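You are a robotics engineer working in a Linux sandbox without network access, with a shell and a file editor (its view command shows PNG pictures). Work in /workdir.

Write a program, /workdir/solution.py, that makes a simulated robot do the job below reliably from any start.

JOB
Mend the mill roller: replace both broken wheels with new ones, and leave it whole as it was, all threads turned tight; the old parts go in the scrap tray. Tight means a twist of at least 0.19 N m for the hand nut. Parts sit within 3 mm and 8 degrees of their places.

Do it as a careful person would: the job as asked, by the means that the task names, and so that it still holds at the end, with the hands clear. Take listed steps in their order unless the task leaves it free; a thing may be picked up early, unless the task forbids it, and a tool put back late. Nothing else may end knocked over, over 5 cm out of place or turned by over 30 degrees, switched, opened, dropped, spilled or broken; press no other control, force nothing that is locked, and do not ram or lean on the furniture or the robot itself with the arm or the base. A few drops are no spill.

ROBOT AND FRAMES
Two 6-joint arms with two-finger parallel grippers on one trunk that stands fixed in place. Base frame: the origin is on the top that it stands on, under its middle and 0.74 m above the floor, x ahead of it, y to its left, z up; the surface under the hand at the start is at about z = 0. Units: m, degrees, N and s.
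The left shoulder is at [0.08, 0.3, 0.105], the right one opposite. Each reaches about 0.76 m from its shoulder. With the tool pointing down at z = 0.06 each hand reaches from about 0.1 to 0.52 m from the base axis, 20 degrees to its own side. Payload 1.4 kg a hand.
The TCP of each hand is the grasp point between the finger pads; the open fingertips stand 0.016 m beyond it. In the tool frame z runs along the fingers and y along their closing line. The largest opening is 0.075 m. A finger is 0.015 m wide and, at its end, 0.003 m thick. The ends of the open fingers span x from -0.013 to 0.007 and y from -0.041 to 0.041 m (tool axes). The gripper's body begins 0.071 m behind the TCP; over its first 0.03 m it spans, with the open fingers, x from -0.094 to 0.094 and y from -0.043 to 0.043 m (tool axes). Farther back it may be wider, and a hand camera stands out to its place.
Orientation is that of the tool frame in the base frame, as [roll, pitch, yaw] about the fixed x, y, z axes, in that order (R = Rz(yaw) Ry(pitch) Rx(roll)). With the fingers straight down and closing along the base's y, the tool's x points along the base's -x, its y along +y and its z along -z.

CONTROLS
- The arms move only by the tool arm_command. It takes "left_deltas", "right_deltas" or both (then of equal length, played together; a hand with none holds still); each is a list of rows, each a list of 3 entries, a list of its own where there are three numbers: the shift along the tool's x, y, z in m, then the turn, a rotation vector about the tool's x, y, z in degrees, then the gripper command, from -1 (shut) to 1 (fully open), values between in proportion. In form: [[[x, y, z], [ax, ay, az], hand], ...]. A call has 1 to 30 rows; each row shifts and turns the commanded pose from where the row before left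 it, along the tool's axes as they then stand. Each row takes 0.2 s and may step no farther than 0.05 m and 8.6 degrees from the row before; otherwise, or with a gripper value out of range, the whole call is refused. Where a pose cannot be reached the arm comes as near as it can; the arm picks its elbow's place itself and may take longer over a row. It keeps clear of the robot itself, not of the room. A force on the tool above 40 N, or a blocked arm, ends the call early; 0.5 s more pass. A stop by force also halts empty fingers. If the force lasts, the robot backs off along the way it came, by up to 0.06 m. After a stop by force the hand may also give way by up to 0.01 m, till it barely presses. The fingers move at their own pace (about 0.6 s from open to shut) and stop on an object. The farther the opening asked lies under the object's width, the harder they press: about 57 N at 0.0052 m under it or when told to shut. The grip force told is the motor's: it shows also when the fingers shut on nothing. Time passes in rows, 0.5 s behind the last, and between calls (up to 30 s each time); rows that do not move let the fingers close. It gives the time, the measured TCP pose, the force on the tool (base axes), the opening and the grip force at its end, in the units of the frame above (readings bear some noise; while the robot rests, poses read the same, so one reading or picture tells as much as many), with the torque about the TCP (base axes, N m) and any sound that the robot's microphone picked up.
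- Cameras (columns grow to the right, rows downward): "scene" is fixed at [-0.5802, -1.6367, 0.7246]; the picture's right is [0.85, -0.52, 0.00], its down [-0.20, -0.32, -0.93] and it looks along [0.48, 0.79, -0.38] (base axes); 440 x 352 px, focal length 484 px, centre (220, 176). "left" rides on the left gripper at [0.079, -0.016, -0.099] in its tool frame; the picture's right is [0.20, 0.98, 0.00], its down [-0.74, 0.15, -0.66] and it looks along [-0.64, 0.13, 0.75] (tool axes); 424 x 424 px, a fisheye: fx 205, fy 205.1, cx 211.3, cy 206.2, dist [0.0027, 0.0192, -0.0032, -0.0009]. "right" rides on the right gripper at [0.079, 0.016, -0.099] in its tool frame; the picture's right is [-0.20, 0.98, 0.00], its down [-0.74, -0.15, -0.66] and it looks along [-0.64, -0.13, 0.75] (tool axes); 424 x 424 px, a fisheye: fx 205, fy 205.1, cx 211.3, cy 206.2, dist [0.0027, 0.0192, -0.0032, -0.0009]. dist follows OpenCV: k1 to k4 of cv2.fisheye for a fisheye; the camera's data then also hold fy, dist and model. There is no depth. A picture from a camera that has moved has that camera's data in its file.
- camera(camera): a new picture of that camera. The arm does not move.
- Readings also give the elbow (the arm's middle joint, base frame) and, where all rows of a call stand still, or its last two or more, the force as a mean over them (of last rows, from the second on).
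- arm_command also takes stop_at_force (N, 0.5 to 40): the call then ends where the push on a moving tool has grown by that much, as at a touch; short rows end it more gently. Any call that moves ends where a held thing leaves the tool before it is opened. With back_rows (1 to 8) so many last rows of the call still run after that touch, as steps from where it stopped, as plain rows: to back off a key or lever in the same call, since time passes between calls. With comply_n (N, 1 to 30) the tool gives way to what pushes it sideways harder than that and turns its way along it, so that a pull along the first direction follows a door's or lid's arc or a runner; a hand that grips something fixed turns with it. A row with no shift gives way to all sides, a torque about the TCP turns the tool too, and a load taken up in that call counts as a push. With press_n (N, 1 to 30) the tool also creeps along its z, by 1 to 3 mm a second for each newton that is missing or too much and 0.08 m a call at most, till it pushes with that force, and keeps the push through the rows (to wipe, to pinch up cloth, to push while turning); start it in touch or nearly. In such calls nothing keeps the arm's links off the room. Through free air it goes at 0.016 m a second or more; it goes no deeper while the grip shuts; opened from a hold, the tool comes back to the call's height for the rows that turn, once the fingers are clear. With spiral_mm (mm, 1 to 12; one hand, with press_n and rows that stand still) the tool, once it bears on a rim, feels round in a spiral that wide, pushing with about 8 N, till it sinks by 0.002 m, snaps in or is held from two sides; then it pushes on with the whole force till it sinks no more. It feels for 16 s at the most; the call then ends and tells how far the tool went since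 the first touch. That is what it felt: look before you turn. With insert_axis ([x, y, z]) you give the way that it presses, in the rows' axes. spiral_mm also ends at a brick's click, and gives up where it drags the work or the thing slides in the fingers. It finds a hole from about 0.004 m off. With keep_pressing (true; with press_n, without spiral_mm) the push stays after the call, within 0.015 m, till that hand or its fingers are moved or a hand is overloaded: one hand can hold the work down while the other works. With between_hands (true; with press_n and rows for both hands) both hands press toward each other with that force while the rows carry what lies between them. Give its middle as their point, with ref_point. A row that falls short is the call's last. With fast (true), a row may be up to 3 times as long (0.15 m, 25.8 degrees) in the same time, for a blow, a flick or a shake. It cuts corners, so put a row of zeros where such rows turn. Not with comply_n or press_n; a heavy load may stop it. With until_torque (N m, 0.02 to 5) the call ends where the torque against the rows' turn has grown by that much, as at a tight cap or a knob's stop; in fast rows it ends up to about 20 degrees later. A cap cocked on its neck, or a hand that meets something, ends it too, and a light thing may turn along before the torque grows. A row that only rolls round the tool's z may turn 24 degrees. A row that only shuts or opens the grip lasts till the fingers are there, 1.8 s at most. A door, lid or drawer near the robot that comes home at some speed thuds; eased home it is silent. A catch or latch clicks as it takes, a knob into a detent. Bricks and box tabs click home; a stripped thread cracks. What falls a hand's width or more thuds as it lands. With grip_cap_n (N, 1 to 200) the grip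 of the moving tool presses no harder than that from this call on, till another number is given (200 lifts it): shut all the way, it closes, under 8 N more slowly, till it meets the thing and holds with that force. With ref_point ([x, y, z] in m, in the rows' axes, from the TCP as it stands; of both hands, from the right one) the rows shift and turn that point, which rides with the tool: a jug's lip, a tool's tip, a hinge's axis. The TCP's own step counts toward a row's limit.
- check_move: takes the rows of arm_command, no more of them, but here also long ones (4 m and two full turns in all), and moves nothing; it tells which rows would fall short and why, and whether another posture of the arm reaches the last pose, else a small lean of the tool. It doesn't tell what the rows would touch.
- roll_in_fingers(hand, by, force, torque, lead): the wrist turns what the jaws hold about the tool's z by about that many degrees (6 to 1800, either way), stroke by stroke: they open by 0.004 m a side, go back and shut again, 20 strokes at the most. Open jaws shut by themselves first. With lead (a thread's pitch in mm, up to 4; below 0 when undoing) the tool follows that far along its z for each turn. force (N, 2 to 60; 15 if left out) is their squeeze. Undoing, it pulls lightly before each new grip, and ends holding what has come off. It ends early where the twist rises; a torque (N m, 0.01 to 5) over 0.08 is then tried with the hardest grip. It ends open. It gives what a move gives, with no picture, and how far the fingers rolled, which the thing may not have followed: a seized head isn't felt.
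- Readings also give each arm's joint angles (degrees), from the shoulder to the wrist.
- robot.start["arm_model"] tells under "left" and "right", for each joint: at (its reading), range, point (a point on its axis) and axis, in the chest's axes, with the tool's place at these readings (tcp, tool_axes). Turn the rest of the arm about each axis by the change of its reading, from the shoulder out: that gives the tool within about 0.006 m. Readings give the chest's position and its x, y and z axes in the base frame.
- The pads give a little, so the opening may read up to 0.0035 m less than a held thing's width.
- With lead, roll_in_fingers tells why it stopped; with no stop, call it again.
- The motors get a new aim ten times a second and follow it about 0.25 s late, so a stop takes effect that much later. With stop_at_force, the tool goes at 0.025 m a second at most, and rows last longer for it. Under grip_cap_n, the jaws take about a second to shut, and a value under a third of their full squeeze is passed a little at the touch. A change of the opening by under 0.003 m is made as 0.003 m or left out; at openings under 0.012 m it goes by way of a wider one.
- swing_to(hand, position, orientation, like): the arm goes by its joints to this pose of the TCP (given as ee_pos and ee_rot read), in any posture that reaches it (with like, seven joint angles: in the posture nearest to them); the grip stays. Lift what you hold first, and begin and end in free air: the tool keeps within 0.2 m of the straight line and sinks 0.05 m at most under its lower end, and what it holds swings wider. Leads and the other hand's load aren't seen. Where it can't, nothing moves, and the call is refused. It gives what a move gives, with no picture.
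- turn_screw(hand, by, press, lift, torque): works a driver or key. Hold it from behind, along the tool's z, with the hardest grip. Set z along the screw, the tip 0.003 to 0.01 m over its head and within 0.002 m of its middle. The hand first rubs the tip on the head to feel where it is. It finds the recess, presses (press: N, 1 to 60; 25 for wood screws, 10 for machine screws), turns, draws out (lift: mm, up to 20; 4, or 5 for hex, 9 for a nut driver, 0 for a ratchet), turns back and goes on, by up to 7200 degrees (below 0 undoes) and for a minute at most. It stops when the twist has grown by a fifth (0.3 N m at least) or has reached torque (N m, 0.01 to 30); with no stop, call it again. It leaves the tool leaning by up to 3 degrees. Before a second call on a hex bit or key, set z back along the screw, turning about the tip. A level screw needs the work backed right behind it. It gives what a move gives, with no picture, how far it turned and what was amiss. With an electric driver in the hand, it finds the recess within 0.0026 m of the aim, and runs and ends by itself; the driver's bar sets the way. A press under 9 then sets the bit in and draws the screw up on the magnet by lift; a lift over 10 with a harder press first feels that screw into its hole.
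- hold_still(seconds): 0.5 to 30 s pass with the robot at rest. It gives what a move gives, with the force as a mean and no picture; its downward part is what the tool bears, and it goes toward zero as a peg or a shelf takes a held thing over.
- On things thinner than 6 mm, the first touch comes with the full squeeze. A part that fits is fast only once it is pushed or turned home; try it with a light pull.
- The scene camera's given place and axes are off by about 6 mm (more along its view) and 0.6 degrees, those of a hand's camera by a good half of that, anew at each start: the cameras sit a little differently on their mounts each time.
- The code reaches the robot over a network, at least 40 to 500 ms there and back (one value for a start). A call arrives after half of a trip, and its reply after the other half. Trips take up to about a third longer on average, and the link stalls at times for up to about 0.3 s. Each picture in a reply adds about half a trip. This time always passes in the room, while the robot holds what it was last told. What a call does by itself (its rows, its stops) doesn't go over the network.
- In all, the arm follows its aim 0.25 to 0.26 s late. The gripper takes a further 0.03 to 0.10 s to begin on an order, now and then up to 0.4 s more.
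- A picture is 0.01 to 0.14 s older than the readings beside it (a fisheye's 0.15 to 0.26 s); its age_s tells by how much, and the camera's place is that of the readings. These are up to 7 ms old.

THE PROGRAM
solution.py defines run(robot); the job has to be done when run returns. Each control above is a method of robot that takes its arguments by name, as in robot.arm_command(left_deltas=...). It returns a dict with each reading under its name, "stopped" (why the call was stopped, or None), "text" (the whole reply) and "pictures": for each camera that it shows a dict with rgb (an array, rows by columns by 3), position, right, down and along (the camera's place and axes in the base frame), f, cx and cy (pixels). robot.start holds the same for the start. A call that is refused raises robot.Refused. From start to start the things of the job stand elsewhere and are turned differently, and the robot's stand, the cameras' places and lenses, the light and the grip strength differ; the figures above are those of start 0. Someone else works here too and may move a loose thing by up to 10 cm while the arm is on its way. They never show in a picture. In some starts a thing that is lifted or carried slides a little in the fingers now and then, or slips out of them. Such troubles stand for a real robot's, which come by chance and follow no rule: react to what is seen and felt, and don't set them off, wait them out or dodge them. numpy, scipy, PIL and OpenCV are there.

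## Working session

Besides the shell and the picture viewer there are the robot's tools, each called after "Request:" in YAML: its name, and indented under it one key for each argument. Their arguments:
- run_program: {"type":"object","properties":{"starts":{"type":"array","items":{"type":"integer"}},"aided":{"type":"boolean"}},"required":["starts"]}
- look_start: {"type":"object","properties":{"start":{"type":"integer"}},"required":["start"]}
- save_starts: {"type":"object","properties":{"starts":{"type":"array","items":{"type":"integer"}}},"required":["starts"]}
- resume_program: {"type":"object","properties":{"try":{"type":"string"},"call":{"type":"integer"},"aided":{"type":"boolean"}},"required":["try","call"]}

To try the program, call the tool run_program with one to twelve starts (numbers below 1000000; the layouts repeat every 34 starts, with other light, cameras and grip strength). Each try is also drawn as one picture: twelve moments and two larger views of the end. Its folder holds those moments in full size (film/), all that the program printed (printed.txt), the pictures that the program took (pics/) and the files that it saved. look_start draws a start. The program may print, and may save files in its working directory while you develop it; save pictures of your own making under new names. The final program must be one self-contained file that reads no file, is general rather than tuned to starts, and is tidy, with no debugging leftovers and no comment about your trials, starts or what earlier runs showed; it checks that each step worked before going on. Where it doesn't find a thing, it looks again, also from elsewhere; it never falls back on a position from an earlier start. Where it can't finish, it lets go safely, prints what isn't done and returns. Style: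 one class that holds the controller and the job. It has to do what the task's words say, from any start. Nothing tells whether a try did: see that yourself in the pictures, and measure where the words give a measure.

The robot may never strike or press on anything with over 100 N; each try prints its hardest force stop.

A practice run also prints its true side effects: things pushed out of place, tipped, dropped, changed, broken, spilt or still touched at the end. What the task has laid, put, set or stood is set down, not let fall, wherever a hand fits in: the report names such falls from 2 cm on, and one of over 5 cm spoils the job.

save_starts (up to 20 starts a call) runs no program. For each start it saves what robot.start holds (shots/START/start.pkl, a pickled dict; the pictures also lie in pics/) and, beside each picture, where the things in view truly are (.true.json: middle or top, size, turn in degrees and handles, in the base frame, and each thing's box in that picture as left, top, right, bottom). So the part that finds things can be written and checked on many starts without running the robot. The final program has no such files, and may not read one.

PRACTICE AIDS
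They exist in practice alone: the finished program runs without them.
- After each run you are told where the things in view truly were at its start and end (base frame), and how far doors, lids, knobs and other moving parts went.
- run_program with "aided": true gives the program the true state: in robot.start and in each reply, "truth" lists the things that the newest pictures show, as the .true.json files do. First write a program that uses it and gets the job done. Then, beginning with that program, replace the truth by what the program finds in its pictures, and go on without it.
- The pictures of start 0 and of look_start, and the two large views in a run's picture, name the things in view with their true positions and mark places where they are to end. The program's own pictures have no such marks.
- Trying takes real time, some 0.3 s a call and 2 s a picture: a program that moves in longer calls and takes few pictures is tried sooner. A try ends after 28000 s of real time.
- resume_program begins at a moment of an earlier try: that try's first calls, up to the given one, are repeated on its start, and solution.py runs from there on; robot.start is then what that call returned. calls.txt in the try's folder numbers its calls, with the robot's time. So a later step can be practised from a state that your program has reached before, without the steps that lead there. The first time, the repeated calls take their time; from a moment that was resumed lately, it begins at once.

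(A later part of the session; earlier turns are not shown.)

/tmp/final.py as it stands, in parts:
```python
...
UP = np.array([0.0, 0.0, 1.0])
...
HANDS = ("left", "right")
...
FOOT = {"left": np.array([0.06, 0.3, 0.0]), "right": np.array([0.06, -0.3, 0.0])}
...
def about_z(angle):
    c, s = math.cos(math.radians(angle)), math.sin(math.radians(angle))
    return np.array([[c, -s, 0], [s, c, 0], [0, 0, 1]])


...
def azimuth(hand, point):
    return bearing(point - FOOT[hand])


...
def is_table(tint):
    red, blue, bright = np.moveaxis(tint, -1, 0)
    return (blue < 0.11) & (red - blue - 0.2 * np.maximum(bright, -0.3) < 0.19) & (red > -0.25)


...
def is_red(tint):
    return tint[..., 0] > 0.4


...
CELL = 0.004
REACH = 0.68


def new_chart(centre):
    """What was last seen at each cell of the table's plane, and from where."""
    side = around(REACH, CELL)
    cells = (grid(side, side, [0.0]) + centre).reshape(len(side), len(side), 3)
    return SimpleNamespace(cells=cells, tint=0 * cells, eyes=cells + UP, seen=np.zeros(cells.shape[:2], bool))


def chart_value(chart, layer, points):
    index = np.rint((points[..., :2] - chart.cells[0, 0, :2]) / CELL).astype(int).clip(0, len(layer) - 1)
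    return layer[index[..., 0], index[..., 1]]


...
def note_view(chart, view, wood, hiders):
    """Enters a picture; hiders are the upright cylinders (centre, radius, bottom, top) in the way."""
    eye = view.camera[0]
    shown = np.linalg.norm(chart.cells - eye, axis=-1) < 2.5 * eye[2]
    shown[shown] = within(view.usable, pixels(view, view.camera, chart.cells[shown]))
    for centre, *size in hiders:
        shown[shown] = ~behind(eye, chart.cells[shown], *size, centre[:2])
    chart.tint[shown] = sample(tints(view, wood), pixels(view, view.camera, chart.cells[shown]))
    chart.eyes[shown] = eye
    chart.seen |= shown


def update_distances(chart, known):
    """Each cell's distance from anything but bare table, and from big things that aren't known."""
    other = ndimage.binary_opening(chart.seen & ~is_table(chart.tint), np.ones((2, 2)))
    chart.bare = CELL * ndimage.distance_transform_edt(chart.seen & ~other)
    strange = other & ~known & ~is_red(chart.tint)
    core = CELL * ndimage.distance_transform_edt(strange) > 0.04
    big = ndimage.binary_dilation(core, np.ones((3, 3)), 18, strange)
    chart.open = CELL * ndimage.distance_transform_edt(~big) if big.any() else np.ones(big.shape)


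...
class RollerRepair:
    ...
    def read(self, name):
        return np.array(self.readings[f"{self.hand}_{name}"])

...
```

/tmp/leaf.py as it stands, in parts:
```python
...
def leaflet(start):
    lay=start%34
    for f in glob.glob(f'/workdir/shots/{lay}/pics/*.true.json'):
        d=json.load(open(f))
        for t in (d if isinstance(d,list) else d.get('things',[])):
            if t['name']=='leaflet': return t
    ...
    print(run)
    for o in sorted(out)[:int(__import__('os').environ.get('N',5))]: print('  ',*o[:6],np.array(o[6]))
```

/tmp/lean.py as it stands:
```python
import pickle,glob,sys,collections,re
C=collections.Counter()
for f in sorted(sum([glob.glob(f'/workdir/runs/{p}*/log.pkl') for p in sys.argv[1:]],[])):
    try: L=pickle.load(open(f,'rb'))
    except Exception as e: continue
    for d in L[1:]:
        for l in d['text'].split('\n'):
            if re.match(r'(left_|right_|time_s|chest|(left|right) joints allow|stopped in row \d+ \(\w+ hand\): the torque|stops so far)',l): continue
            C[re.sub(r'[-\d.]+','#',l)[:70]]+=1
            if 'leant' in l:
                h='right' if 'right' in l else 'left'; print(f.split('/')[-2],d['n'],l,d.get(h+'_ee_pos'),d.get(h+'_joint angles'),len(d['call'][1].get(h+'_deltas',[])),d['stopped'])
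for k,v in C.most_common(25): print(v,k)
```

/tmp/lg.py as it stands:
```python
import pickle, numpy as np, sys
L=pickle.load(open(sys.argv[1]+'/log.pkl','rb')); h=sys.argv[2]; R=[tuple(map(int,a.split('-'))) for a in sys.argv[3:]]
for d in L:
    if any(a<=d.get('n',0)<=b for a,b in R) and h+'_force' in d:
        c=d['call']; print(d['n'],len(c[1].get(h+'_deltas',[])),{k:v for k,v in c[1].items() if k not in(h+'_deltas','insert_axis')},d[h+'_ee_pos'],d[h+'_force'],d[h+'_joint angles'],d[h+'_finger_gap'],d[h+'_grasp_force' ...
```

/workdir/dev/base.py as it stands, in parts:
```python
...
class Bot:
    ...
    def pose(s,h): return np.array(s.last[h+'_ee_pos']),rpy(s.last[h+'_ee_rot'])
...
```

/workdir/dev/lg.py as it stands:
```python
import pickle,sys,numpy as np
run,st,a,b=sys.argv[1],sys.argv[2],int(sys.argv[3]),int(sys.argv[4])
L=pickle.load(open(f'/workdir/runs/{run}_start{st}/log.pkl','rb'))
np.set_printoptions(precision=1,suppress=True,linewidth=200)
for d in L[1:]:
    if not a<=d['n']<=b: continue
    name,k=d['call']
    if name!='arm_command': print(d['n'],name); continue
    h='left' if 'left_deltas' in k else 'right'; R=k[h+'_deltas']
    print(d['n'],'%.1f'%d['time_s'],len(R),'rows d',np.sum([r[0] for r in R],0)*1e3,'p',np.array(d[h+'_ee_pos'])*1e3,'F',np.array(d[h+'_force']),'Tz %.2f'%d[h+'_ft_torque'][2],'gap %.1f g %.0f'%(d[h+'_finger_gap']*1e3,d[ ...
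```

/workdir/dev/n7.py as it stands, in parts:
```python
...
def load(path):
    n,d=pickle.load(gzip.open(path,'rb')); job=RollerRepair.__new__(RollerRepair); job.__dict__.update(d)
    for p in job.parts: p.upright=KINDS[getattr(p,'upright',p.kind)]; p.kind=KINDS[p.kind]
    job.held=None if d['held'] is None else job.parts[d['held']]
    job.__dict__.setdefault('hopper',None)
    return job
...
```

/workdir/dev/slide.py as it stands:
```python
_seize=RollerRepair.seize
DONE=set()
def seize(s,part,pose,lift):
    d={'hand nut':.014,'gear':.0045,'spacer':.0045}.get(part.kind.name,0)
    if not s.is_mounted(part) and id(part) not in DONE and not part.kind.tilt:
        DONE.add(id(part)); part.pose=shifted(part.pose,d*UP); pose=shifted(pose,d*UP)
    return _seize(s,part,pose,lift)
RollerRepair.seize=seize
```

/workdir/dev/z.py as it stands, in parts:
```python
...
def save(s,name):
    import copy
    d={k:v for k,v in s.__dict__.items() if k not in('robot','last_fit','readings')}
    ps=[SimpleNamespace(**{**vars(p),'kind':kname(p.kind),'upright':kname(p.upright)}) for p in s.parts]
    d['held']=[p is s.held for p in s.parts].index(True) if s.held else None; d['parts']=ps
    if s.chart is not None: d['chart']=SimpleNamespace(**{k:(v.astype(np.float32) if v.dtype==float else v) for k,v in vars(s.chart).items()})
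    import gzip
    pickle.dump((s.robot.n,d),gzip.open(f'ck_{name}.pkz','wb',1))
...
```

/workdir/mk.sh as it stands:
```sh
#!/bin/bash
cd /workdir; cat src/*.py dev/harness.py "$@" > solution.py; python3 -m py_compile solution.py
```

View /workdir/pics/m.png

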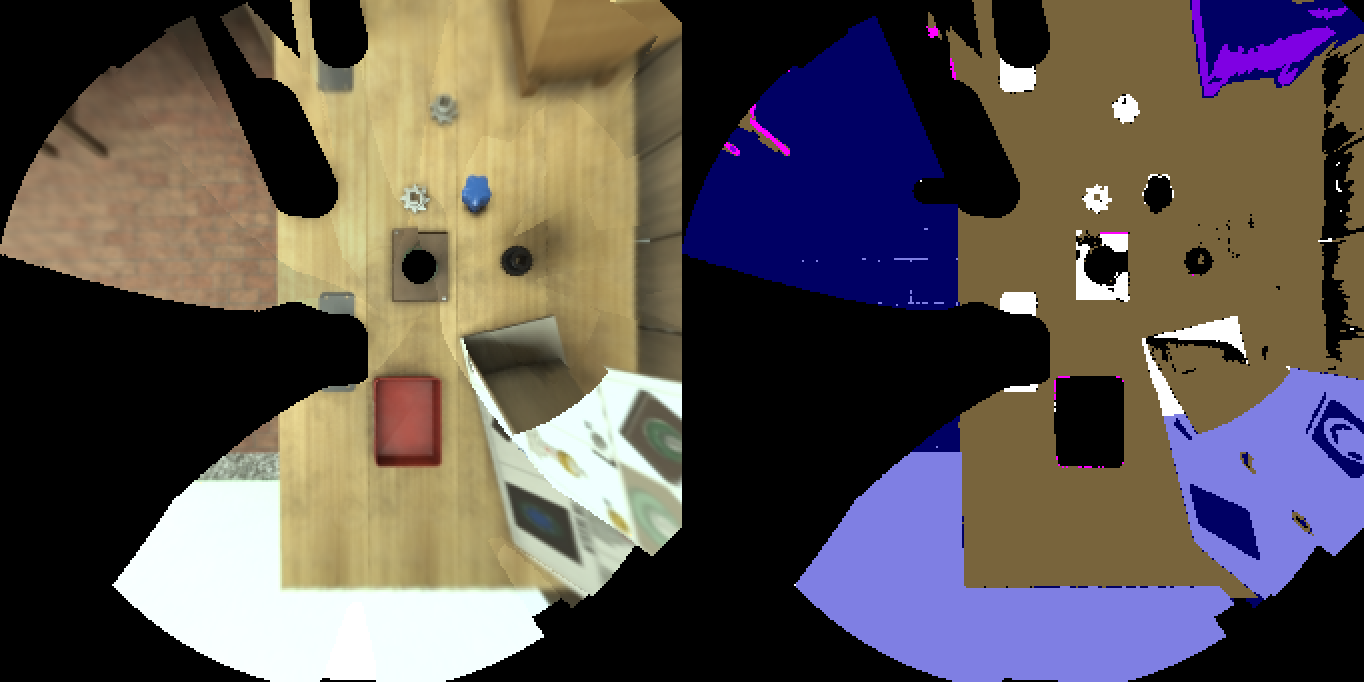

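```bash
cd /workdir && cat dev/ed.py && cat > /tmp/e.py <<'E'
import re
p='/workdir/src/d_space.py'; s=open(p).read()
def rep(a,b):
    global s
    assert s.count(a)==1,a
    s=s.replace(a,b)
rep('''    """What was last seen at each cell of the table's plane, and from where."""
''','''    """What was last seen at each cell of the table's plane and from where, and what was hidden from high up."""
''')
rep('''    return SimpleNamespace(cells=cells, tint=0 * cells, eyes=cells + UP, seen=np.zeros(cells.shape[:2], bool))
''','''    seen, roofed = np.zeros((2, len(side), len(side)), bool)
    return SimpleNamespace(cells=cells, tint=0 * cells, eyes=cells + UP, seen=seen, roofed=roofed)
''')
rep('''    chart.seen |= shown
''','''    chart.seen |= shown
    if eye[2] > HIGH_UP:
        chart.roofed[shown] = ~is_table(chart.tint[shown]) & ~is_red(chart.tint[shown])
''')
rep('''    strange = other & ~known & ~is_red(chart.tint)
''','''    strange = (other & ~is_red(chart.tint) | ndimage.binary_opening(chart.roofed, np.ones((2, 2)))) & ~known
''')
rep('''REACH = 0.68
''','''REACH = 0.68
# A lower camera may see the table under an overhanging thing.
HIGH_UP = 0.28
''')
open(p,'w').write(s)
E
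python3 /tmp/e.py; cat src/*.py > /tmp/final.py; python3 dev/lint.py /tmp/final.py
cat > /tmp/q.py <<'E'
exec(open('/workdir/dev/n7.py').read().split("\nif __name")[0])
import glob,re
for run in sorted(glob.glob('runs/05[3-9]_*')):
    cks=sorted([f for f in glob.glob(run+'/ck_*_*.pkz')],key=lambda f:int(re.findall(r'_(\d+)\.pkz',f)[0]))
    m=[f for f in cks if 'mount6' in f]
    if not cks or not m: continue
    a=load(cks[0]); b=load(m[0])
    P=np.array([p.pose[0] for p in b.parts if p.pose is not None])
    oa,ob=chart_value(a.chart,a.chart.open,P),chart_value(b.chart,b.chart.open,P)
    flag=((oa<0.11)&(ob>oa+0.02))
    if flag.any(): print(run,[(p.kind.name,round(float(x),3),round(float(y),3)) for p,x,y,f in zip(b.parts,oa,ob,flag) if f])
print('done')
E
python3 /tmp/q.py
```

```text
def sub(path, old, new):
    s=open(path).read()
    assert s.count(old)==1, (path, old, s.count(old))
    open(path,'w').write(s.replace(old,new))
def between(path, a, b, new):
    s=open(path).read(); i=s.index(a); j=s.index(b,i) if b else len(s)
    open(path,'w').write(s[:i]+new+s[j:])
unused: ['__init__']
dups: []
unused in finger_outline {'eye'}
unused in upturned_wheel_outline {'eye'}
unused in broken_wheel_outline {'eye'}
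1908 lines; long: []
[]
done
```

```bash
cd /workdir && ./mk.sh dev/z.py dev/z1.py && cat dev/z1.py && grep -c slide.py solution.py; tail -5 solution.py
```

```text
def run(robot):
    job=RollerRepair(Logged(robot))
    try: job.mend()
    except Exception: print(traceback.format_exc()[-600:])
    finally: finish(job)
0
def run(robot):
    job=RollerRepair(Logged(robot))
    try: job.mend()
    except Exception: print(traceback.format_exc()[-600:])
    finally: finish(job)
```

Request:
run_program:
  starts: [1033,1020,1021,1022,1023,1024,1025,1026,1028,1029,1030,1031]

```text
start 1033: the program ran to its end; ended at 1004 s after 567 calls; force stops 0; side effects: none; picture: runs/060_start1033/film.png
truly, at the start (base frame, m): crusher wheel middle [0.225, -0.15, 0.034], turned -90.0 degrees; spacer middle [0.225, -0.15, 0.048], turned -90.0 degrees; crusher wheel middle [0.225, -0.15, 0.061], turned -90.0 degrees; spacer middle [0.225, -0.15, 0.075], turned -90.0 degrees; crusher wheel middle [0.218, -0.016, 0.009], turned 90.0 degrees; spacer middle [0.225, -0.15, 0.101], turned -90.0 degrees; crusher wheel middle [0.275, 0.156, 0.009], turned 74.0 degrees; spacer middle [0.225, -0.15, 0.128], turned -90.0 degrees; drive gear middle [0.225, -0.15, 0.141], turned -90.0 degrees; hand nut middle [0.223, -0.15, 0.163], turned -90.0 degrees; broken wheel middle [0.225, -0.15, 0.088], turned -90.0 degrees; broken wheel middle [0.225, -0.15, 0.115], turned -90.0 degrees; scrap top [0.19, -0.45, 0.004], turned -90.0 degrees; apple mill hopper middle [0.5, 0.29, 0.072], turned -82.0 degrees; leaflet middle [0.447, -0.473, 0.133], turned -76.0 degrees; scrap tray middle [0.19, -0.45, 0.015], turned -90.0 degrees
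truly, at the end (base frame, m): crusher wheel middle [0.225, -0.15, 0.034], turned -90.0 degrees; spacer middle [0.225, -0.15, 0.048], turned -90.0 degrees; crusher wheel middle [0.225, -0.15, 0.061], turned -90.0 degrees; spacer middle [0.225, -0.15, 0.075], turned -90.0 degrees; crusher wheel middle [0.225, -0.15, 0.115], turned 90.0 degrees; spacer middle [0.225, -0.15, 0.101], turned -90.0 degrees; crusher wheel middle [0.225, -0.15, 0.088], turned 90.0 degrees; spacer middle [0.225, -0.15, 0.128], turned -90.0 degrees; drive gear middle [0.225, -0.15, 0.141], turned -89.0 degrees; hand nut middle [0.223, -0.151, 0.163], turned -61.0 degrees; broken wheel middle [0.192, -0.414, 0.013], turned 155.0 degrees; broken wheel middle [0.193, -0.485, 0.013], turned 157.0 degrees; scrap top [0.19, -0.45, 0.004], turned -90.0 degrees; scrap tray middle [0.19, -0.45, 0.015], turned -90.0 degrees; apple mill hopper middle [0.5, 0.29, 0.072], turned -82.0 degrees; leaflet middle [0.447, -0.473, 0.133], turned -76.0 degrees
Trying again: the new wheel slipped out of the fingers
The roller is mended.

start 1020: the program ran to its end; ended at 1080 s after 601 calls; force stops 0; side effects: none; picture: runs/060_start1020/film.png
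truly, at the start (base frame, m): crusher wheel middle [0.225, -0.2, 0.034], turned -90.0 degrees; crusher wheel middle [0.225, -0.2, 0.061], turned -90.0 degrees; crusher wheel middle [0.328, -0.011, 0.009], turned 100.0 degrees; crusher wheel middle [0.242, -0.338, 0.009], turned 6.0 degrees; spacer middle [0.225, -0.2, 0.128], turned -90.0 degrees; drive gear middle [0.225, -0.2, 0.141], turned -90.0 degrees; hand nut middle [0.223, -0.2, 0.163], turned -90.0 degrees; broken wheel middle [0.225, -0.2, 0.088], turned -90.0 degrees; broken wheel middle [0.225, -0.2, 0.115], turned -90.0 degrees; scrap top [0.19, -0.5, 0.004], turned -90.0 degrees; apple mill hopper middle [0.5, 0.24, 0.072], turned -82.0 degrees; leaflet middle [0.425, -0.56, 0.133], turned -101.0 degrees; scrap tray middle [0.19, -0.5, 0.015], turned -90.0 degrees
truly, at the end (base frame, m): crusher wheel middle [0.225, -0.2, 0.034], turned -90.0 degrees; crusher wheel middle [0.225, -0.2, 0.061], turned -90.0 degrees; crusher wheel middle [0.225, -0.2, 0.088], turned 90.0 degrees; crusher wheel middle [0.225, -0.2, 0.115], turned 90.0 degrees; drive gear middle [0.225, -0.2, 0.141], turned -89.0 degrees; hand nut middle [0.224, -0.201, 0.163], turned -40.0 degrees; broken wheel middle [0.192, -0.538, 0.013], turned 151.0 degrees; broken wheel middle [0.192, -0.466, 0.013], turned 161.0 degrees; scrap top [0.19, -0.5, 0.004], turned -90.0 degrees; scrap tray middle [0.19, -0.5, 0.015], turned -90.0 degrees; apple mill hopper middle [0.5, 0.24, 0.072], turned -82.0 degrees
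Trying again: the new wheel is not where it was
The roller is mended.

start 1021: the program ran to its end; ended at 994 s after 563 calls; force stops 0; side effects: none; picture: runs/060_start1021/film.png
truly, at the start (base frame, m): crusher wheel middle [0.225, -0.2, 0.034], turned -90.0 degrees; crusher wheel middle [0.225, -0.2, 0.061], turned -90.0 degrees; crusher wheel middle [0.301, -0.008, 0.009], turned 81.0 degrees; drive gear middle [0.225, -0.2, 0.141], turned -90.0 degrees; hand nut middle [0.223, -0.2, 0.163], turned -90.0 degrees; broken wheel middle [0.225, -0.2, 0.088], turned -90.0 degrees; broken wheel middle [0.225, -0.2, 0.115], turned -90.0 degrees; scrap top [0.19, -0.5, 0.004], turned -90.0 degrees; apple mill hopper middle [0.5, 0.24, 0.072], turned -82.0 degrees; leaflet middle [0.406, -0.566, 0.133], turned -86.0 degrees; scrap tray middle [0.19, -0.5, 0.015], turned -90.0 degrees
truly, at the end (base frame, m): crusher wheel middle [0.225, -0.2, 0.034], turned -90.0 degrees; crusher wheel middle [0.225, -0.2, 0.061], turned -90.0 degrees; crusher wheel middle [0.225, -0.2, 0.115], turned 180.0 degrees; crusher wheel middle [0.225, -0.2, 0.088], turned 90.0 degrees; drive gear middle [0.225, -0.2, 0.141], turned -89.0 degrees; hand nut middle [0.224, -0.202, 0.163], turned -31.0 degrees; broken wheel middle [0.194, -0.466, 0.013], turned 158.0 degrees; broken wheel middle [0.193, -0.536, 0.013], turned 149.0 degrees; scrap top [0.19, -0.5, 0.004], turned -90.0 degrees; scrap tray middle [0.19, -0.5, 0.015], turned -90.0 degrees; apple mill hopper middle [0.5, 0.24, 0.072], turned -82.0 degrees; leaflet middle [0.406, -0.566, 0.133], turned -86.0 degrees
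The roller is mended.

start 1022: the program ran to its end; ended at 1037 s after 550 calls; force stops 0; side effects: none; picture: runs/060_start1022/film.png
truly, at the start (base frame, m): crusher wheel middle [0.194, 0.159, 0.034], turned 45.0 degrees; crusher wheel middle [0.194, 0.159, 0.061], turned 45.0 degrees; crusher wheel middle [0.093, 0.054, 0.009], turned -16.0 degrees; crusher wheel middle [0.235, -0.048, 0.009], turned 17.0 degrees; drive gear middle [0.194, 0.159, 0.141], turned 45.0 degrees; hand nut middle [0.196, 0.158, 0.163], turned 45.0 degrees; broken wheel middle [0.194, 0.159, 0.088], turned 45.0 degrees; broken wheel middle [0.194, 0.159, 0.115], turned 45.0 degrees; scrap top [0.431, 0.346, 0.004], turned 45.0 degrees; scrap tray middle [0.431, 0.346, 0.015], turned 45.0 degrees; leaflet middle [0.248, 0.577, 0.133], turned 30.0 degrees
truly, at the end (base frame, m): crusher wheel middle [0.195, 0.159, 0.034], turned 45.0 degrees; crusher wheel middle [0.195, 0.159, 0.061], turned 45.0 degrees; crusher wheel middle [0.195, 0.159, 0.088], turned 45.0 degrees; crusher wheel middle [0.194, 0.159, 0.115], turned 45.0 degrees; drive gear middle [0.195, 0.159, 0.141], turned 46.0 degrees; hand nut middle [0.196, 0.159, 0.163], turned 103.0 degrees; broken wheel middle [0.412, 0.322, 0.013], turned 109.0 degrees; broken wheel middle [0.461, 0.372, 0.013], turned 115.0 degrees; scrap top [0.431, 0.346, 0.004], turned 45.0 degrees; scrap tray middle [0.431, 0.346, 0.015], turned 45.0 degrees; leaflet middle [0.248, 0.577, 0.133], turned 30.0 degrees
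The roller is mended.

start 1023: the program ran to its end; ended at 1165 s after 567 calls; force stops 0; side effects: none; picture: runs/060_start1023/film.png
truly, at the start (base frame, m): crusher wheel middle [0.225, -0.2, 0.034], turned -90.0 degrees; crusher wheel middle [0.225, -0.2, 0.061], turned -90.0 degrees; crusher wheel middle [0.104, -0.154, 0.009], turned 36.0 degrees; crusher wheel middle [0.174, -0.007, 0.009], turned 112.0 degrees; drive gear middle [0.225, -0.2, 0.141], turned -90.0 degrees; hand nut middle [0.223, -0.2, 0.163], turned -90.0 degrees; broken wheel middle [0.225, -0.2, 0.088], turned -90.0 degrees; broken wheel middle [0.225, -0.2, 0.115], turned -90.0 degrees; scrap top [0.19, -0.5, 0.004], turned -90.0 degrees; leaflet middle [0.412, -0.419, 0.133], turned -99.0 degrees; apple mill hopper middle [0.5, 0.24, 0.072], turned -82.0 degrees; scrap tray middle [0.19, -0.5, 0.015], turned -90.0 degrees
truly, at the end (base frame, m): crusher wheel middle [0.225, -0.2, 0.034], turned -90.0 degrees; crusher wheel middle [0.225, -0.2, 0.061], turned -90.0 degrees; crusher wheel middle [0.225, -0.2, 0.115], turned -1.0 degrees; crusher wheel middle [0.225, -0.2, 0.088], turned 90.0 degrees; drive gear middle [0.225, -0.2, 0.141], turned -90.0 degrees; hand nut middle [0.223, -0.2, 0.163], turned -80.0 degrees; broken wheel middle [0.192, -0.537, 0.013], turned 150.0 degrees; broken wheel middle [0.192, -0.466, 0.013], turned 145.0 degrees; scrap top [0.19, -0.5, 0.004], turned -90.0 degrees; leaflet middle [0.412, -0.419, 0.133], turned -99.0 degrees; scrap tray middle [0.19, -0.5, 0.015], turned -90.0 degrees
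The roller is mended.

start 1024: the program ran to its end; ended at 1054 s after 486 calls; force stops 0; side effects: none; picture: runs/060_start1024/film.png
truly, at the start (base frame, m): crusher wheel middle [0.225, -0.15, 0.034], turned -90.0 degrees; crusher wheel middle [0.225, -0.15, 0.061], turned -90.0 degrees; crusher wheel middle [0.11, -0.088, 0.009], turned -43.0 degrees; crusher wheel middle [0.317, 0.017, 0.009], turned -148.0 degrees; drive gear middle [0.225, -0.15, 0.141], turned -90.0 degrees; hand nut middle [0.223, -0.15, 0.163], turned -90.0 degrees; broken wheel middle [0.225, -0.15, 0.088], turned -90.0 degrees; broken wheel middle [0.225, -0.15, 0.115], turned -90.0 degrees; scrap top [0.19, -0.45, 0.004], turned -90.0 degrees; leaflet middle [0.499, -0.35, 0.133], turned -97.0 degrees; apple mill hopper middle [0.5, 0.29, 0.072], turned -82.0 degrees; scrap tray middle [0.19, -0.45, 0.015], turned -90.0 degrees
truly, at the end (base frame, m): crusher wheel middle [0.225, -0.15, 0.034], turned -90.0 degrees; crusher wheel middle [0.225, -0.15, 0.061], turned -90.0 degrees; crusher wheel middle [0.225, -0.15, 0.115], turned -91.0 degrees; crusher wheel middle [0.225, -0.15, 0.088], turned 179.0 degrees; drive gear middle [0.225, -0.15, 0.141], turned -90.0 degrees; hand nut middle [0.224, -0.151, 0.163], turned -47.0 degrees; broken wheel middle [0.19, -0.414, 0.013], turned 139.0 degrees; broken wheel middle [0.191, -0.485, 0.013], turned 156.0 degrees; scrap top [0.19, -0.45, 0.004], turned -90.0 degrees; scrap tray middle [0.19, -0.45, 0.015], turned -90.0 degrees; leaflet middle [0.499, -0.35, 0.133], turned -97.0 degrees; apple mill hopper middle [0.5, 0.29, 0.072], turned -82.0 degrees
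Trying again: the spacer is not where it was
The roller is mended.

start 1025: the program ran to its end; ended at 924 s after 492 calls; force stops 0; side effects: none; picture: runs/060_start1025/film.png
truly, at the start (base frame, m): crusher wheel middle [0.225, -0.15, 0.034], turned -90.0 degrees; spacer middle [0.225, -0.15, 0.048], turned -90.0 degrees; crusher wheel middle [0.225, -0.15, 0.061], turned -90.0 degrees; spacer middle [0.225, -0.15, 0.075], turned -90.0 degrees; crusher wheel middle [0.314, -0.021, 0.009], turned 30.0 degrees; spacer middle [0.225, -0.15, 0.101], turned -90.0 degrees; crusher wheel middle [0.323, 0.073, 0.009], turned 162.0 degrees; spacer middle [0.225, -0.15, 0.128], turned -90.0 degrees; drive gear middle [0.225, -0.15, 0.141], turned -90.0 degrees; hand nut middle [0.223, -0.15, 0.163], turned -90.0 degrees; broken wheel middle [0.225, -0.15, 0.088], turned -90.0 degrees; broken wheel middle [0.225, -0.15, 0.115], turned -90.0 degrees; scrap top [0.19, -0.45, 0.004], turned -90.0 degrees; leaflet middle [0.514, -0.365, 0.133], turned -90.0 degrees; apple mill hopper middle [0.5, 0.29, 0.072], turned -82.0 degrees; scrap tray middle [0.19, -0.45, 0.015], turned -90.0 degrees
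truly, at the end (base frame, m): crusher wheel middle [0.225, -0.15, 0.034], turned -90.0 degrees; spacer middle [0.225, -0.15, 0.048], turned -90.0 degrees; crusher wheel middle [0.225, -0.15, 0.061], turned -90.0 degrees; spacer middle [0.225, -0.15, 0.075], turned -90.0 degrees; crusher wheel middle [0.225, -0.15, 0.088], turned -1.0 degrees; spacer middle [0.225, -0.15, 0.101], turned -90.0 degrees; crusher wheel middle [0.225, -0.15, 0.115], turned 180.0 degrees; spacer middle [0.225, -0.15, 0.128], turned -90.0 degrees; drive gear middle [0.225, -0.15, 0.141], turned -89.0 degrees; hand nut middle [0.223, -0.151, 0.163], turned -70.0 degrees; broken wheel middle [0.193, -0.489, 0.013], turned 165.0 degrees; scrap top [0.19, -0.45, 0.004], turned -90.0 degrees; scrap tray middle [0.19, -0.45, 0.015], turned -90.0 degrees; apple mill hopper middle [0.5, 0.29, 0.072], turned -82.0 degrees; leaflet middle [0.514, -0.365, 0.133], turned -90.0 degrees
Trying again: the new wheel slipped out of the fingers
The roller is mended.

start 1026: the program ran to its end; ended at 992 s after 497 calls; force stops 0; side effects: none; picture: runs/060_start1026/film.png
truly, at the start (base frame, m): crusher wheel middle [0.225, -0.2, 0.034], turned -90.0 degrees; spacer middle [0.225, -0.2, 0.048], turned -90.0 degrees; crusher wheel middle [0.225, -0.2, 0.061], turned -90.0 degrees; spacer middle [0.225, -0.2, 0.075], turned -90.0 degrees; crusher wheel middle [0.31, 0.032, 0.009], turned 36.0 degrees; spacer middle [0.225, -0.2, 0.101], turned -90.0 degrees; crusher wheel middle [0.209, -0.031, 0.009], turned 178.0 degrees; spacer middle [0.225, -0.2, 0.128], turned -90.0 degrees; drive gear middle [0.225, -0.2, 0.141], turned -90.0 degrees; hand nut middle [0.223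, -0.2, 0.163], turned -90.0 degrees; broken wheel middle [0.225, -0.2, 0.088], turned -90.0 degrees; broken wheel middle [0.225, -0.2, 0.115], turned -90.0 degrees; scrap top [0.19, -0.5, 0.004], turned -90.0 degrees; apple mill hopper middle [0.5, 0.24, 0.072], turned -82.0 degrees; leaflet middle [0.451, -0.502, 0.133], turned -111.0 degrees; scrap tray middle [0.19, -0.5, 0.015], turned -90.0 degrees
truly, at the end (base frame, m): crusher wheel middle [0.225, -0.2, 0.034], turned -90.0 degrees; spacer middle [0.225, -0.2, 0.048], turned -90.0 degrees; crusher wheel middle [0.225, -0.2, 0.061], turned -90.0 degrees; spacer middle [0.225, -0.2, 0.075], turned -90.0 degrees; crusher wheel middle [0.225, -0.2, 0.088], turned 0.0 degrees; spacer middle [0.225, -0.2, 0.101], turned -91.0 degrees; crusher wheel middle [0.225, -0.2, 0.115], turned -179.0 degrees; spacer middle [0.225, -0.2, 0.128], turned -89.0 degrees; drive gear middle [0.225, -0.2, 0.141], turned -89.0 degrees; hand nut middle [0.224, -0.199, 0.163], turned -125.0 degrees; broken wheel middle [0.19, -0.532, 0.013], turned 152.0 degrees; broken wheel middle [0.192, -0.463, 0.013], turned 167.0 degrees; scrap tray middle [0.19, -0.5, 0.015], turned -90.0 degrees; leaflet middle [0.451, -0.502, 0.133], turned -111.0 degrees; apple mill hopper middle [0.5, 0.24, 0.072], turned -82.0 degrees
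The roller is mended.

start 1028: the program ran to its end; ended at 1296 s after 663 calls; force stops 0; side effects: none; picture: runs/060_start1028/film.png
truly, at the start (base frame, m): crusher wheel middle [0.225, -0.2, 0.034], turned -90.0 degrees; crusher wheel middle [0.225, -0.2, 0.061], turned -90.0 degrees; spacer middle [0.225, -0.2, 0.075], turned -90.0 degrees; crusher wheel middle [0.227, -0.082, 0.009], turned -102.0 degrees; spacer middle [0.225, -0.2, 0.101], turned -90.0 degrees; crusher wheel middle [0.368, -0.108, 0.009], turned -62.0 degrees; spacer middle [0.225, -0.2, 0.128], turned -90.0 degrees; drive gear middle [0.225, -0.2, 0.141], turned -90.0 degrees; hand nut middle [0.223, -0.2, 0.163], turned -90.0 degrees; broken wheel middle [0.225, -0.2, 0.088], turned -90.0 degrees; broken wheel middle [0.225, -0.2, 0.115], turned -90.0 degrees; apple mill hopper middle [0.5, 0.24, 0.072], turned -82.0 degrees; leaflet middle [0.479, -0.425, 0.133], turned -107.0 degrees; scrap tray middle [0.19, -0.5, 0.015], turned -90.0 degrees
truly, at the end (base frame, m): crusher wheel middle [0.225, -0.2, 0.034], turned -90.0 degrees; spacer middle [0.225, -0.2, 0.048], turned -90.0 degrees; crusher wheel middle [0.225, -0.2, 0.061], turned -90.0 degrees; spacer middle [0.225, -0.2, 0.075], turned -90.0 degrees; crusher wheel middle [0.225, -0.2, 0.115], turned -90.0 degrees; spacer middle [0.225, -0.2, 0.101], turned -92.0 degrees; crusher wheel middle [0.225, -0.2, 0.088], turned -90.0 degrees; drive gear middle [0.225, -0.2, 0.141], turned -89.0 degrees; hand nut middle [0.223, -0.2, 0.163], turned -83.0 degrees; broken wheel middle [0.195, -0.536, 0.013], turned 151.0 degrees; broken wheel middle [0.195, -0.465, 0.013], turned 161.0 degrees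; scrap top [0.19, -0.5, 0.004], turned -90.0 degrees; leaflet middle [0.479, -0.425, 0.133], turned -107.0 degrees; scrap tray middle [0.19, -0.5, 0.015], turned -90.0 degrees; apple mill hopper middle [0.5, 0.24, 0.072], turned -82.0 degrees
The roller is mended.

start 1029: the program ran to its end; ended at 1188 s after 588 calls; force stops 0; side effects: none; picture: runs/060_start1029/film.png
truly, at the start (base frame, m): crusher wheel middle [0.225, -0.2, 0.034], turned -90.0 degrees; crusher wheel middle [0.225, -0.2, 0.061], turned -90.0 degrees; crusher wheel middle [0.118, -0.147, 0.009], turned 56.0 degrees; crusher wheel middle [0.184, 0.027, 0.009], turned 29.0 degrees; drive gear middle [0.225, -0.2, 0.141], turned -90.0 degrees; hand nut middle [0.223, -0.2, 0.163], turned -87.0 degrees; broken wheel middle [0.225, -0.2, 0.088], turned -90.0 degrees; broken wheel middle [0.225, -0.2, 0.115], turned -90.0 degrees; apple mill hopper middle [0.5, 0.24, 0.072], turned -82.0 degrees; leaflet middle [0.49, -0.498, 0.133], turned -91.0 degrees; scrap tray middle [0.19, -0.5, 0.015], turned -90.0 degrees
truly, at the end (base frame, m): crusher wheel middle [0.225, -0.2, 0.034], turned -89.0 degrees; crusher wheel middle [0.225, -0.2, 0.061], turned -89.0 degrees; crusher wheel middle [0.225, -0.2, 0.088], turned 0.0 degrees; crusher wheel middle [0.225, -0.2, 0.115], turned 0.0 degrees; drive gear middle [0.225, -0.2, 0.141], turned -89.0 degrees; hand nut middle [0.225, -0.202, 0.163], turned 8.0 degrees; scrap tray middle [0.19, -0.5, 0.015], turned -90.0 degrees; apple mill hopper middle [0.5, 0.24, 0.072], turned -82.0 degrees; leaflet middle [0.49, -0.498, 0.133], turned -91.0 degrees
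Trying again: the spacer is not where it was
The roller is mended.

start 1030: the program ran to its end; ended at 1050 s after 519 calls; force stops 0; side effects: none; picture: runs/060_start1030/film.png
truly, at the start (base frame, m): crusher wheel middle [0.225, -0.15, 0.034], turned -90.0 degrees; crusher wheel middle [0.225, -0.15, 0.061], turned -90.0 degrees; crusher wheel middle [0.118, -0.034, 0.009], turned 76.0 degrees; crusher wheel middle [0.199, 0.207, 0.009], turned -132.0 degrees; drive gear middle [0.225, -0.15, 0.141], turned -90.0 degrees; hand nut middle [0.223, -0.15, 0.163], turned -90.0 degrees; broken wheel middle [0.225, -0.15, 0.088], turned -90.0 degrees; broken wheel middle [0.225, -0.15, 0.115], turned -90.0 degrees; scrap top [0.19, -0.45, 0.004], turned -90.0 degrees; leaflet middle [0.488, -0.463, 0.133], turned -95.0 degrees; apple mill hopper middle [0.5, 0.29, 0.072], turned -82.0 degrees; scrap tray middle [0.19, -0.45, 0.015], turned -90.0 degrees
truly, at the end (base frame, m): crusher wheel middle [0.225, -0.15, 0.034], turned -90.0 degrees; crusher wheel middle [0.225, -0.15, 0.061], turned -90.0 degrees; crusher wheel middle [0.225, -0.15, 0.115], turned 0.0 degrees; crusher wheel middle [0.225, -0.15, 0.088], turned 180.0 degrees; drive gear middle [0.225, -0.15, 0.141], turned -90.0 degrees; hand nut middle [0.224, -0.149, 0.163], turned -123.0 degrees; scrap tray middle [0.19, -0.45, 0.015], turned -90.0 degrees; apple mill hopper middle [0.5, 0.29, 0.072], turned -82.0 degrees; leaflet middle [0.488, -0.463, 0.133], turned -95.0 degrees
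Trying again: the broken wheel slipped out of the fingers
Trying again: the new wheel is not where it was
The roller is mended.

start 1031: the program ran to its end; ended at 1019 s after 561 calls; force stops 0; side effects: none; picture: runs/060_start1031/film.png
truly, at the start (base frame, m): crusher wheel middle [0.225, -0.2, 0.034], turned -90.0 degrees; crusher wheel middle [0.225, -0.2, 0.061], turned -90.0 degrees; crusher wheel middle [0.067, 0.118, 0.009], turned -62.0 degrees; crusher wheel middle [0.427, -0.098, 0.009], turned -23.0 degrees; drive gear middle [0.225, -0.2, 0.141], turned -90.0 degrees; hand nut middle [0.223, -0.2, 0.163], turned -90.0 degrees; broken wheel middle [0.225, -0.2, 0.088], turned -90.0 degrees; broken wheel middle [0.225, -0.2, 0.115], turned -90.0 degrees; scrap top [0.19, -0.5, 0.004], turned -90.0 degrees; apple mill hopper middle [0.5, 0.24, 0.072], turned -82.0 degrees; leaflet middle [0.435, -0.526, 0.133], turned -111.0 degrees; scrap tray middle [0.19, -0.5, 0.015], turned -90.0 degrees
truly, at the end (base frame, m): crusher wheel middle [0.225, -0.2, 0.034], turned -90.0 degrees; crusher wheel middle [0.225, -0.2, 0.061], turned -90.0 degrees; crusher wheel middle [0.225, -0.2, 0.088], turned 180.0 degrees; crusher wheel middle [0.225, -0.2, 0.115], turned 0.0 degrees; drive gear middle [0.225, -0.2, 0.141], turned -89.0 degrees; hand nut middle [0.225, -0.202, 0.163], turned 10.0 degrees; broken wheel middle [0.19, -0.538, 0.013], turned 153.0 degrees; broken wheel middle [0.198, -0.465, 0.013], turned 165.0 degrees; scrap top [0.19, -0.5, 0.004], turned -90.0 degrees; scrap tray middle [0.19, -0.5, 0.015], turned -90.0 degrees; leaflet middle [0.435, -0.526, 0.133], turned -111.0 degrees; apple mill hopper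 middle [0.5, 0.24, 0.072], turned -82.0 degrees
The roller is mended.
```

```bash
cd /workdir && cat /tmp/tray.py; python3 /tmp/tray.py runs/060_start1025 runs/060_start1029 runs/060_start1030; N=2 python3 /tmp/leaf.py runs/060_*; python3 /tmp/lean.py 060; for d in runs/060_*; do echo $d $(grep "turn " $d/trace.txt | tail -1 | cut -c1-90); done
```

```text
import sys,glob,numpy as np
from PIL import Image,ImageDraw
ds=sys.argv[1:]; W=300; im=Image.new('RGB',(W*min(4,len(ds)),W*((len(ds)+3)//4)))
for i,d in enumerate(ds):
    fs=sorted(glob.glob(d+'/pics/*.png'),key=lambda f:int(f.split('/')[-1].split('_')[0]))[-26:]
    def red(f):
        a=np.asarray(Image.open(f).convert('RGB')).astype(float); return (a[...,0]>2*a[...,1]+10)
    f=max(fs,key=lambda f:red(f).sum()); y,x=np.median(np.nonzero(red(f)),1)
    t=Image.open(f).crop((x-90,y-90,x+90,y+90)).resize((W,W),Image.LANCZOS); ImageDraw.Draw(t).text((3,3),d[5:]+' '+f.split('/')[-1],fill=(0,255,0)); im.paste(t,(W*(i%4),W*(i//4)))
im.save('/workdir/pics/t.png')
runs/060_start1020
   85 5 right 0 4 50 [ 0.438 -0.248  0.218]
   91 6 right 0 4 50 [ 0.434 -0.244  0.24 ]
runs/060_start1021
   67 287 right 14 39 50 [ 0.321 -0.336  0.273]
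   79 247 right 9 27 50 [ 0.305 -0.354  0.272]
runs/060_start1022
   4 33 left 18 21 50 [0.096 0.462 0.218]
   9 35 left 0 21 50 [0.105 0.461 0.217]
runs/060_start1023
   0 5 right 0 49 50 [ 0.419 -0.298  0.303]
   21 6 right 0 1 50 [ 0.379 -0.325  0.25 ]
runs/060_start1024
   -11 5 right 0 1 50 [ 0.477 -0.325  0.217]
   9 6 right 0 1 50 [ 0.469 -0.325  0.253]
runs/060_start1025
   -1 5 right 0 49 50 [ 0.51  -0.298  0.304]
   20 6 right 0 1 50 [ 0.47  -0.325  0.253]
runs/060_start1026
   47 5 right 0 1 50 [ 0.468 -0.247  0.217]
   60 6 right 0 1 50 [ 0.465 -0.241  0.241]
runs/060_start1028
   21 5 right 0 49 50 [ 0.498 -0.206  0.305]
   38 6 right 0 1 50 [ 0.463 -0.242  0.242]
runs/060_start1029
   23 5 right 0 1 50 [ 0.468 -0.248  0.217]
   32 6 right 0 1 50 [ 0.464 -0.242  0.241]
runs/060_start1030
   -16 5 right 0 1 50 [ 0.478 -0.327  0.218]
   4 6 right 0 1 50 [ 0.47  -0.326  0.254]
runs/060_start1031
   61 5 right 0 1 50 [ 0.468 -0.247  0.217]
   72 6 right 0 1 50 [ 0.465 -0.242  0.241]
runs/060_start1033
   -17 5 right 0 2 50 [ 0.386 -0.298  0.217]
   -7 6 right 0 3 50 [ 0.379 -0.27   0.25 ]
980 taken
3 stopped in row # (right hand): the held thing left the tool; the comma
runs/060_start1020 596 1073s turn -3 (237.9 -198.4 149.8|13.7 t0.0) T 0.89 [ 3.1 -2.7 0.4]
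runs/060_start1021 558 987s turn -3 (221.0 -199.8 149.3|95.5 t0.0) T 0.69 [ 4.2 -1.8 2.1]
runs/060_start1022 545 1030s turn -3 (202.6 161.4 149.0|80.9 t0.0) T 0.77 [-0.6 -3.3 1.5]
runs/060_start1023 562 1157s turn -3 (227.8 -201.7 149.4|-24.9 t0.0) T 0.83 [ 2.3 -3.5 0.4]
runs/060_start1024 481 1046s turn -3 (217.5 -148.8 149.1|79.1 t0.0) T 0.83 [ 3.4 -0.7 1.8]
runs/060_start1025 487 917s turn -3 (212.2 -148.1 149.1|57.8 t0.0) T 0.82 [ 4.4 -5.2 0.8]
runs/060_start1026 492 985s turn -3 (211.8 -204.7 149.8|-75.8 t0.0) T 0.63 [0.6 0.4 1.8]
runs/060_start1028 658 1288s turn -3 (234.3 -195.9 148.9|-26.8 t0.0) T 0.94 [ 0.6 -5.1 0.5]
runs/060_start1029 583 1180s turn -3 (210.8 -203.9 149.6|56.1 t0.0) T 0.61 [1. 0.8 2.9]
runs/060_start1030 514 1042s turn -3 (207.5 -152.9 149.7|2.4 t0.0) T 0.78 [ 3.5 -0.9 4.5]
runs/060_start1031 556 1012s turn -3 (211.0 -201.1 149.8|133.3 t0.0) T 0.57 [ 1.1 -0.4 1.7]
runs/060_start1033 562 997s turn -3 (218.3 -153.1 149.8|64.1 t0.0) T 0.62 [ 1.3 -2.4 0.5]
```

View /workdir/pics/t.png

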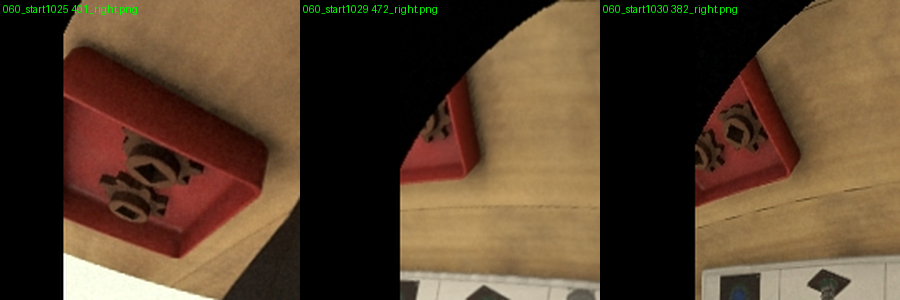

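```bash
cd /workdir && sed -i 's/\[-26:\]/[-int(__import__("os").environ.get("K",26)):]/' /tmp/tray.py; grep "== " runs/060_start1029/trace.txt | cut -c1-50; K=40 python3 /tmp/tray.py runs/060_start1029; sed -i "s/for o in sorted(out)/for o in sorted(o for o in out if o[1]>8 and o[0]<25)/" /tmp/leaf.py; N=2 python3 /tmp/leaf.py runs/05[2-9]_* runs/060_* | grep -B1 "^  " | grep -v "^--"
```

```text
  46   78s == remove hand nut 0
 209  415s == remove gear 1
 225  446s == remove spacer 2
 241  477s == remove broken wheel 3
 261  515s == remove spacer 4
 278  551s == remove broken wheel 5
 297  588s == mount new wheel 6
 326  644s == mount spacer 4
 350  689s == mount new wheel 7
 372  731s == mount spacer 2
 378  742s == mount spacer 2
 406  792s == mount gear 1
 429  831s == mount hand nut 0
runs/053_start682
   3 33 left 19 21 50 [0.095 0.462 0.218]
   11 35 left 0 21 50 [0.104 0.457 0.215]
runs/053_start694
   -3 43 left 3 23 50 [0.135 0.461 0.239]
   -2 41 left 7 24 50 [0.116 0.45  0.245]
runs/053_start697
   -2 41 left 9 23 50 [0.1   0.466 0.243]
   0 43 left 0 21 50 [0.106 0.462 0.227]
runs/055_start708
   16 43 right 24 37 50 [ 0.374 -0.15   0.259]
   16 45 right 0 37 50 [ 0.373 -0.152  0.261]
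runs/056_start708
   14 282 right 0 37 50 [ 0.376 -0.151  0.259]
   15 43 right 23 37 50 [ 0.374 -0.15   0.259]
runs/056_start711
   -45 425 right 1 16 50 [ 0.38  -0.379  0.099]
   -44 426 right 0 17 50 [ 0.395 -0.398  0.147]
runs/057_start852
   3 33 left 19 21 50 [0.096 0.464 0.218]
   9 35 left 0 21 50 [0.105 0.461 0.219]
runs/058_start878
   16 45 right 0 33 50 [ 0.363 -0.152  0.226]
   16 46 right 0 33 50 [ 0.363 -0.152  0.226]
runs/059_start863
   -1 215 right 0 43 50 [ 0.333 -0.275  0.081]
   -1 216 right 0 43 50 [ 0.333 -0.275  0.098]
runs/059_start864
   -3 41 left 10 23 50 [0.136 0.462 0.239]
   -3 43 left 2 24 50 [0.117 0.451 0.247]
runs/059_start867
   -3 41 left 9 22 50 [0.094 0.458 0.231]
   -2 43 left 0 23 50 [0.107 0.469 0.239]
runs/060_start1022
   4 33 left 18 21 50 [0.096 0.462 0.218]
   9 35 left 0 21 50 [0.105 0.461 0.217]
```

View /workdir/pics/t.png

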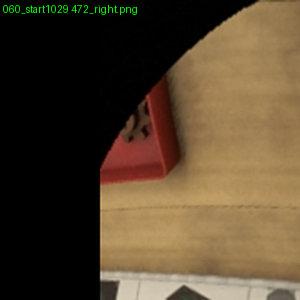

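```bash
cd /workdir && ls runs/060_start1029/pics | tr '\n' ' ' | grep -o "2[89][0-9]_right.png"; cat > /tmp/q.py <<'E'
import sys; sys.argv=sys.argv[:1]
exec(open('/tmp/leaf.py').read())
for lay in range(34):
    t=leaflet(lay)
    if t is None: print(lay,None); continue
    c=np.array([*t['centre'][:2],0]); ax=about_z(t['yaw'])[:,0]
    for h in HANDS:
        pts=c+np.linspace(-.21,.21,43)[:,None]*ax; d=np.linalg.norm(pts-FOOT[h],axis=1); i=d.argmin()
        if d[i]<0.33: print(lay,h,'ridge dist %.3f az %.0f'%(d[i],azimuth(h,pts[i])),t['centre'],t['yaw'])
E
python3 /tmp/q.py; python3 /tmp/lg.py runs/059_start864 left 33-46 | cut -c1-150; python3 - <<'E'
from PIL import Image
import glob
fs=[f for f in sorted(glob.glob('/workdir/runs/060_start1029/pics/29*_right.png'))][:1]+['/workdir/runs/059_start864/pics/040_left.png','/workdir/runs/059_start864/pics/042_left.png']
im=Image.new('RGB',(424*3,424))
for i,f in enumerate(fs): im.paste(Image.open(f).convert('RGB'),(424*i,0))
im.save('/workdir/pics/t.png')
E
```

```text
280_right.png
2 left ridge dist 0.172 az 88 [0.248, 0.577, 0.133] 30.0
7 None
14 left ridge dist 0.168 az 71 [0.29, 0.573, 0.133] 33.0
17 left ridge dist 0.156 az 89 [0.247, 0.558, 0.133] 29.0
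18 right ridge dist 0.312 az -10 [0.422, -0.556, 0.133] -75.0
33 8 {} [0.1003, 0.142, 0.2372] [0.5, 1.9, -2.5] [71.8, -30.1, 0.0, 100.5, 83.9, 85.7, -2.0] 0.075 0.1  
35 9 {} [0.1862, 0.1914, 0.2371] [0.6, 0.0, 1.6] [38.0, -28.7, 0.0, 99.6, 84.2, 87.1, -0.9] 0.075 0.1  
37 7 {} [0.2214, 0.2826, 0.2326] [0.6, 1.2, 1.9] [4.8, -29.6, 0.0, 101.1, 84.1, 88.9, 0.5] 0.075 0.0  
39 11 {} [0.2099, 0.3723, 0.2318] [0.2, -0.9, -1.2] [-25.8, -29.7, 0.0, 101.5, 82.9, 90.9, 3.8] 0.075 0.0  
41 17 {} [0.1366, 0.443, 0.2372] [0.6, -1.2, -1.0] [-60.9, -31.6, 0.0, 101.4, 82.9, 92.0, 4.1] 0.075 0.0  
43 30 {} [0.1947, 0.1576, 0.2353] [-1.6, 0.8, -3.1] [44.4, -22.6, 0.0, 97.0, 81.6, 87.1, -0.9] 0.075 0.1  
44 7 {} [0.2818, 0.0648, 0.2369] [-0.1, -0.2, 0.2] [45.3, 8.2, 0.0, 69.3, 82.8, 87.4, 0.1] 0.075 0.1  
46 2 {'grip_cap_n': 200} [0.2818, 0.0648, 0.2369] [-0.8, -0.3, 0.4] [45.3, 8.2, 0.0, 69.3, 82.8, 87.4, 0.1] 0.075 0.1  Traceback (most recent call last):
  File "<stdin>", line 5, in <module>
    fp = builtins.open(filename, "rb")
FileNotFoundError: [Errno 2] No such file or directory: '/workdir/runs/059_start864/pics/040_left.png'
```

View /workdir/pics/t.png

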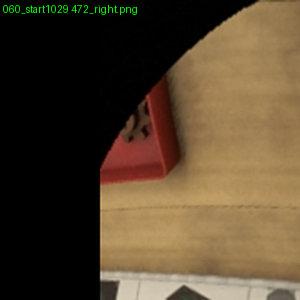

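```bash
cd /workdir && ls runs/060_start1029/pics | grep png | tr '\n' ' ' | sed 's/_right.png//g'; echo; ls runs/059_start864/pics | grep png | head -24 | tr '\n' ' '; python3 - <<'E'
from PIL import Image
import glob
def pics(d): return sorted(glob.glob(f'/workdir/runs/{d}/pics/*.png'))
def num(f): return int(f.split('/')[-1].split('_')[0])
a=[f for f in pics('060_start1029') if num(f)<275][-3:]
b=[f for f in pics('059_start864') if 25<=num(f)<=46][-3:]
print(a,b)
im=Image.new('RGB',(424*3,424*2))
for i,f in enumerate(a+b): im.paste(Image.open(f).convert('RGB'),(424*(i%3),424*(i//3)))
im.save('/workdir/pics/t.png')
E
```

```text
000_left.png 000 000_scene.png 013 018 020 023 025 028 030 033 035 038 041 043 046 048 051 053 056 067 076 083 091 099 108 116 124 132 141 151 161 170 179 189 199 208 217 227 235 244 261 280 300 319 339 348 352 362 364 378 380 389 403 406 414 426 429 433 436 439 447 462 464 472 486 488 496 514 520 526 534 540 546 553 559 565 572 578 585 592 599 605 611 618 625 632 
000_left.png 000_right.png 000_scene.png 012_right.png 017_left.png 020_left.png 022_left.png 024_left.png 027_left.png 029_left.png 031_left.png 034_left.png 036_left.png 039_left.png 041_left.png 044_left.png 046_left.png 049_left.png 051_left.png 055_left.png 064_left.png 072_left.png 081_left.png 090_left.png ['/workdir/runs/060_start1029/pics/235_right.png', '/workdir/runs/060_start1029/pics/244_right.png', '/workdir/runs/060_start1029/pics/261_right.png'] ['/workdir/runs/059_start864/pics/041_left.png', '/workdir/runs/059_start864/pics/044_left.png', '/workdir/runs/059_start864/pics/046_left.png']
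```

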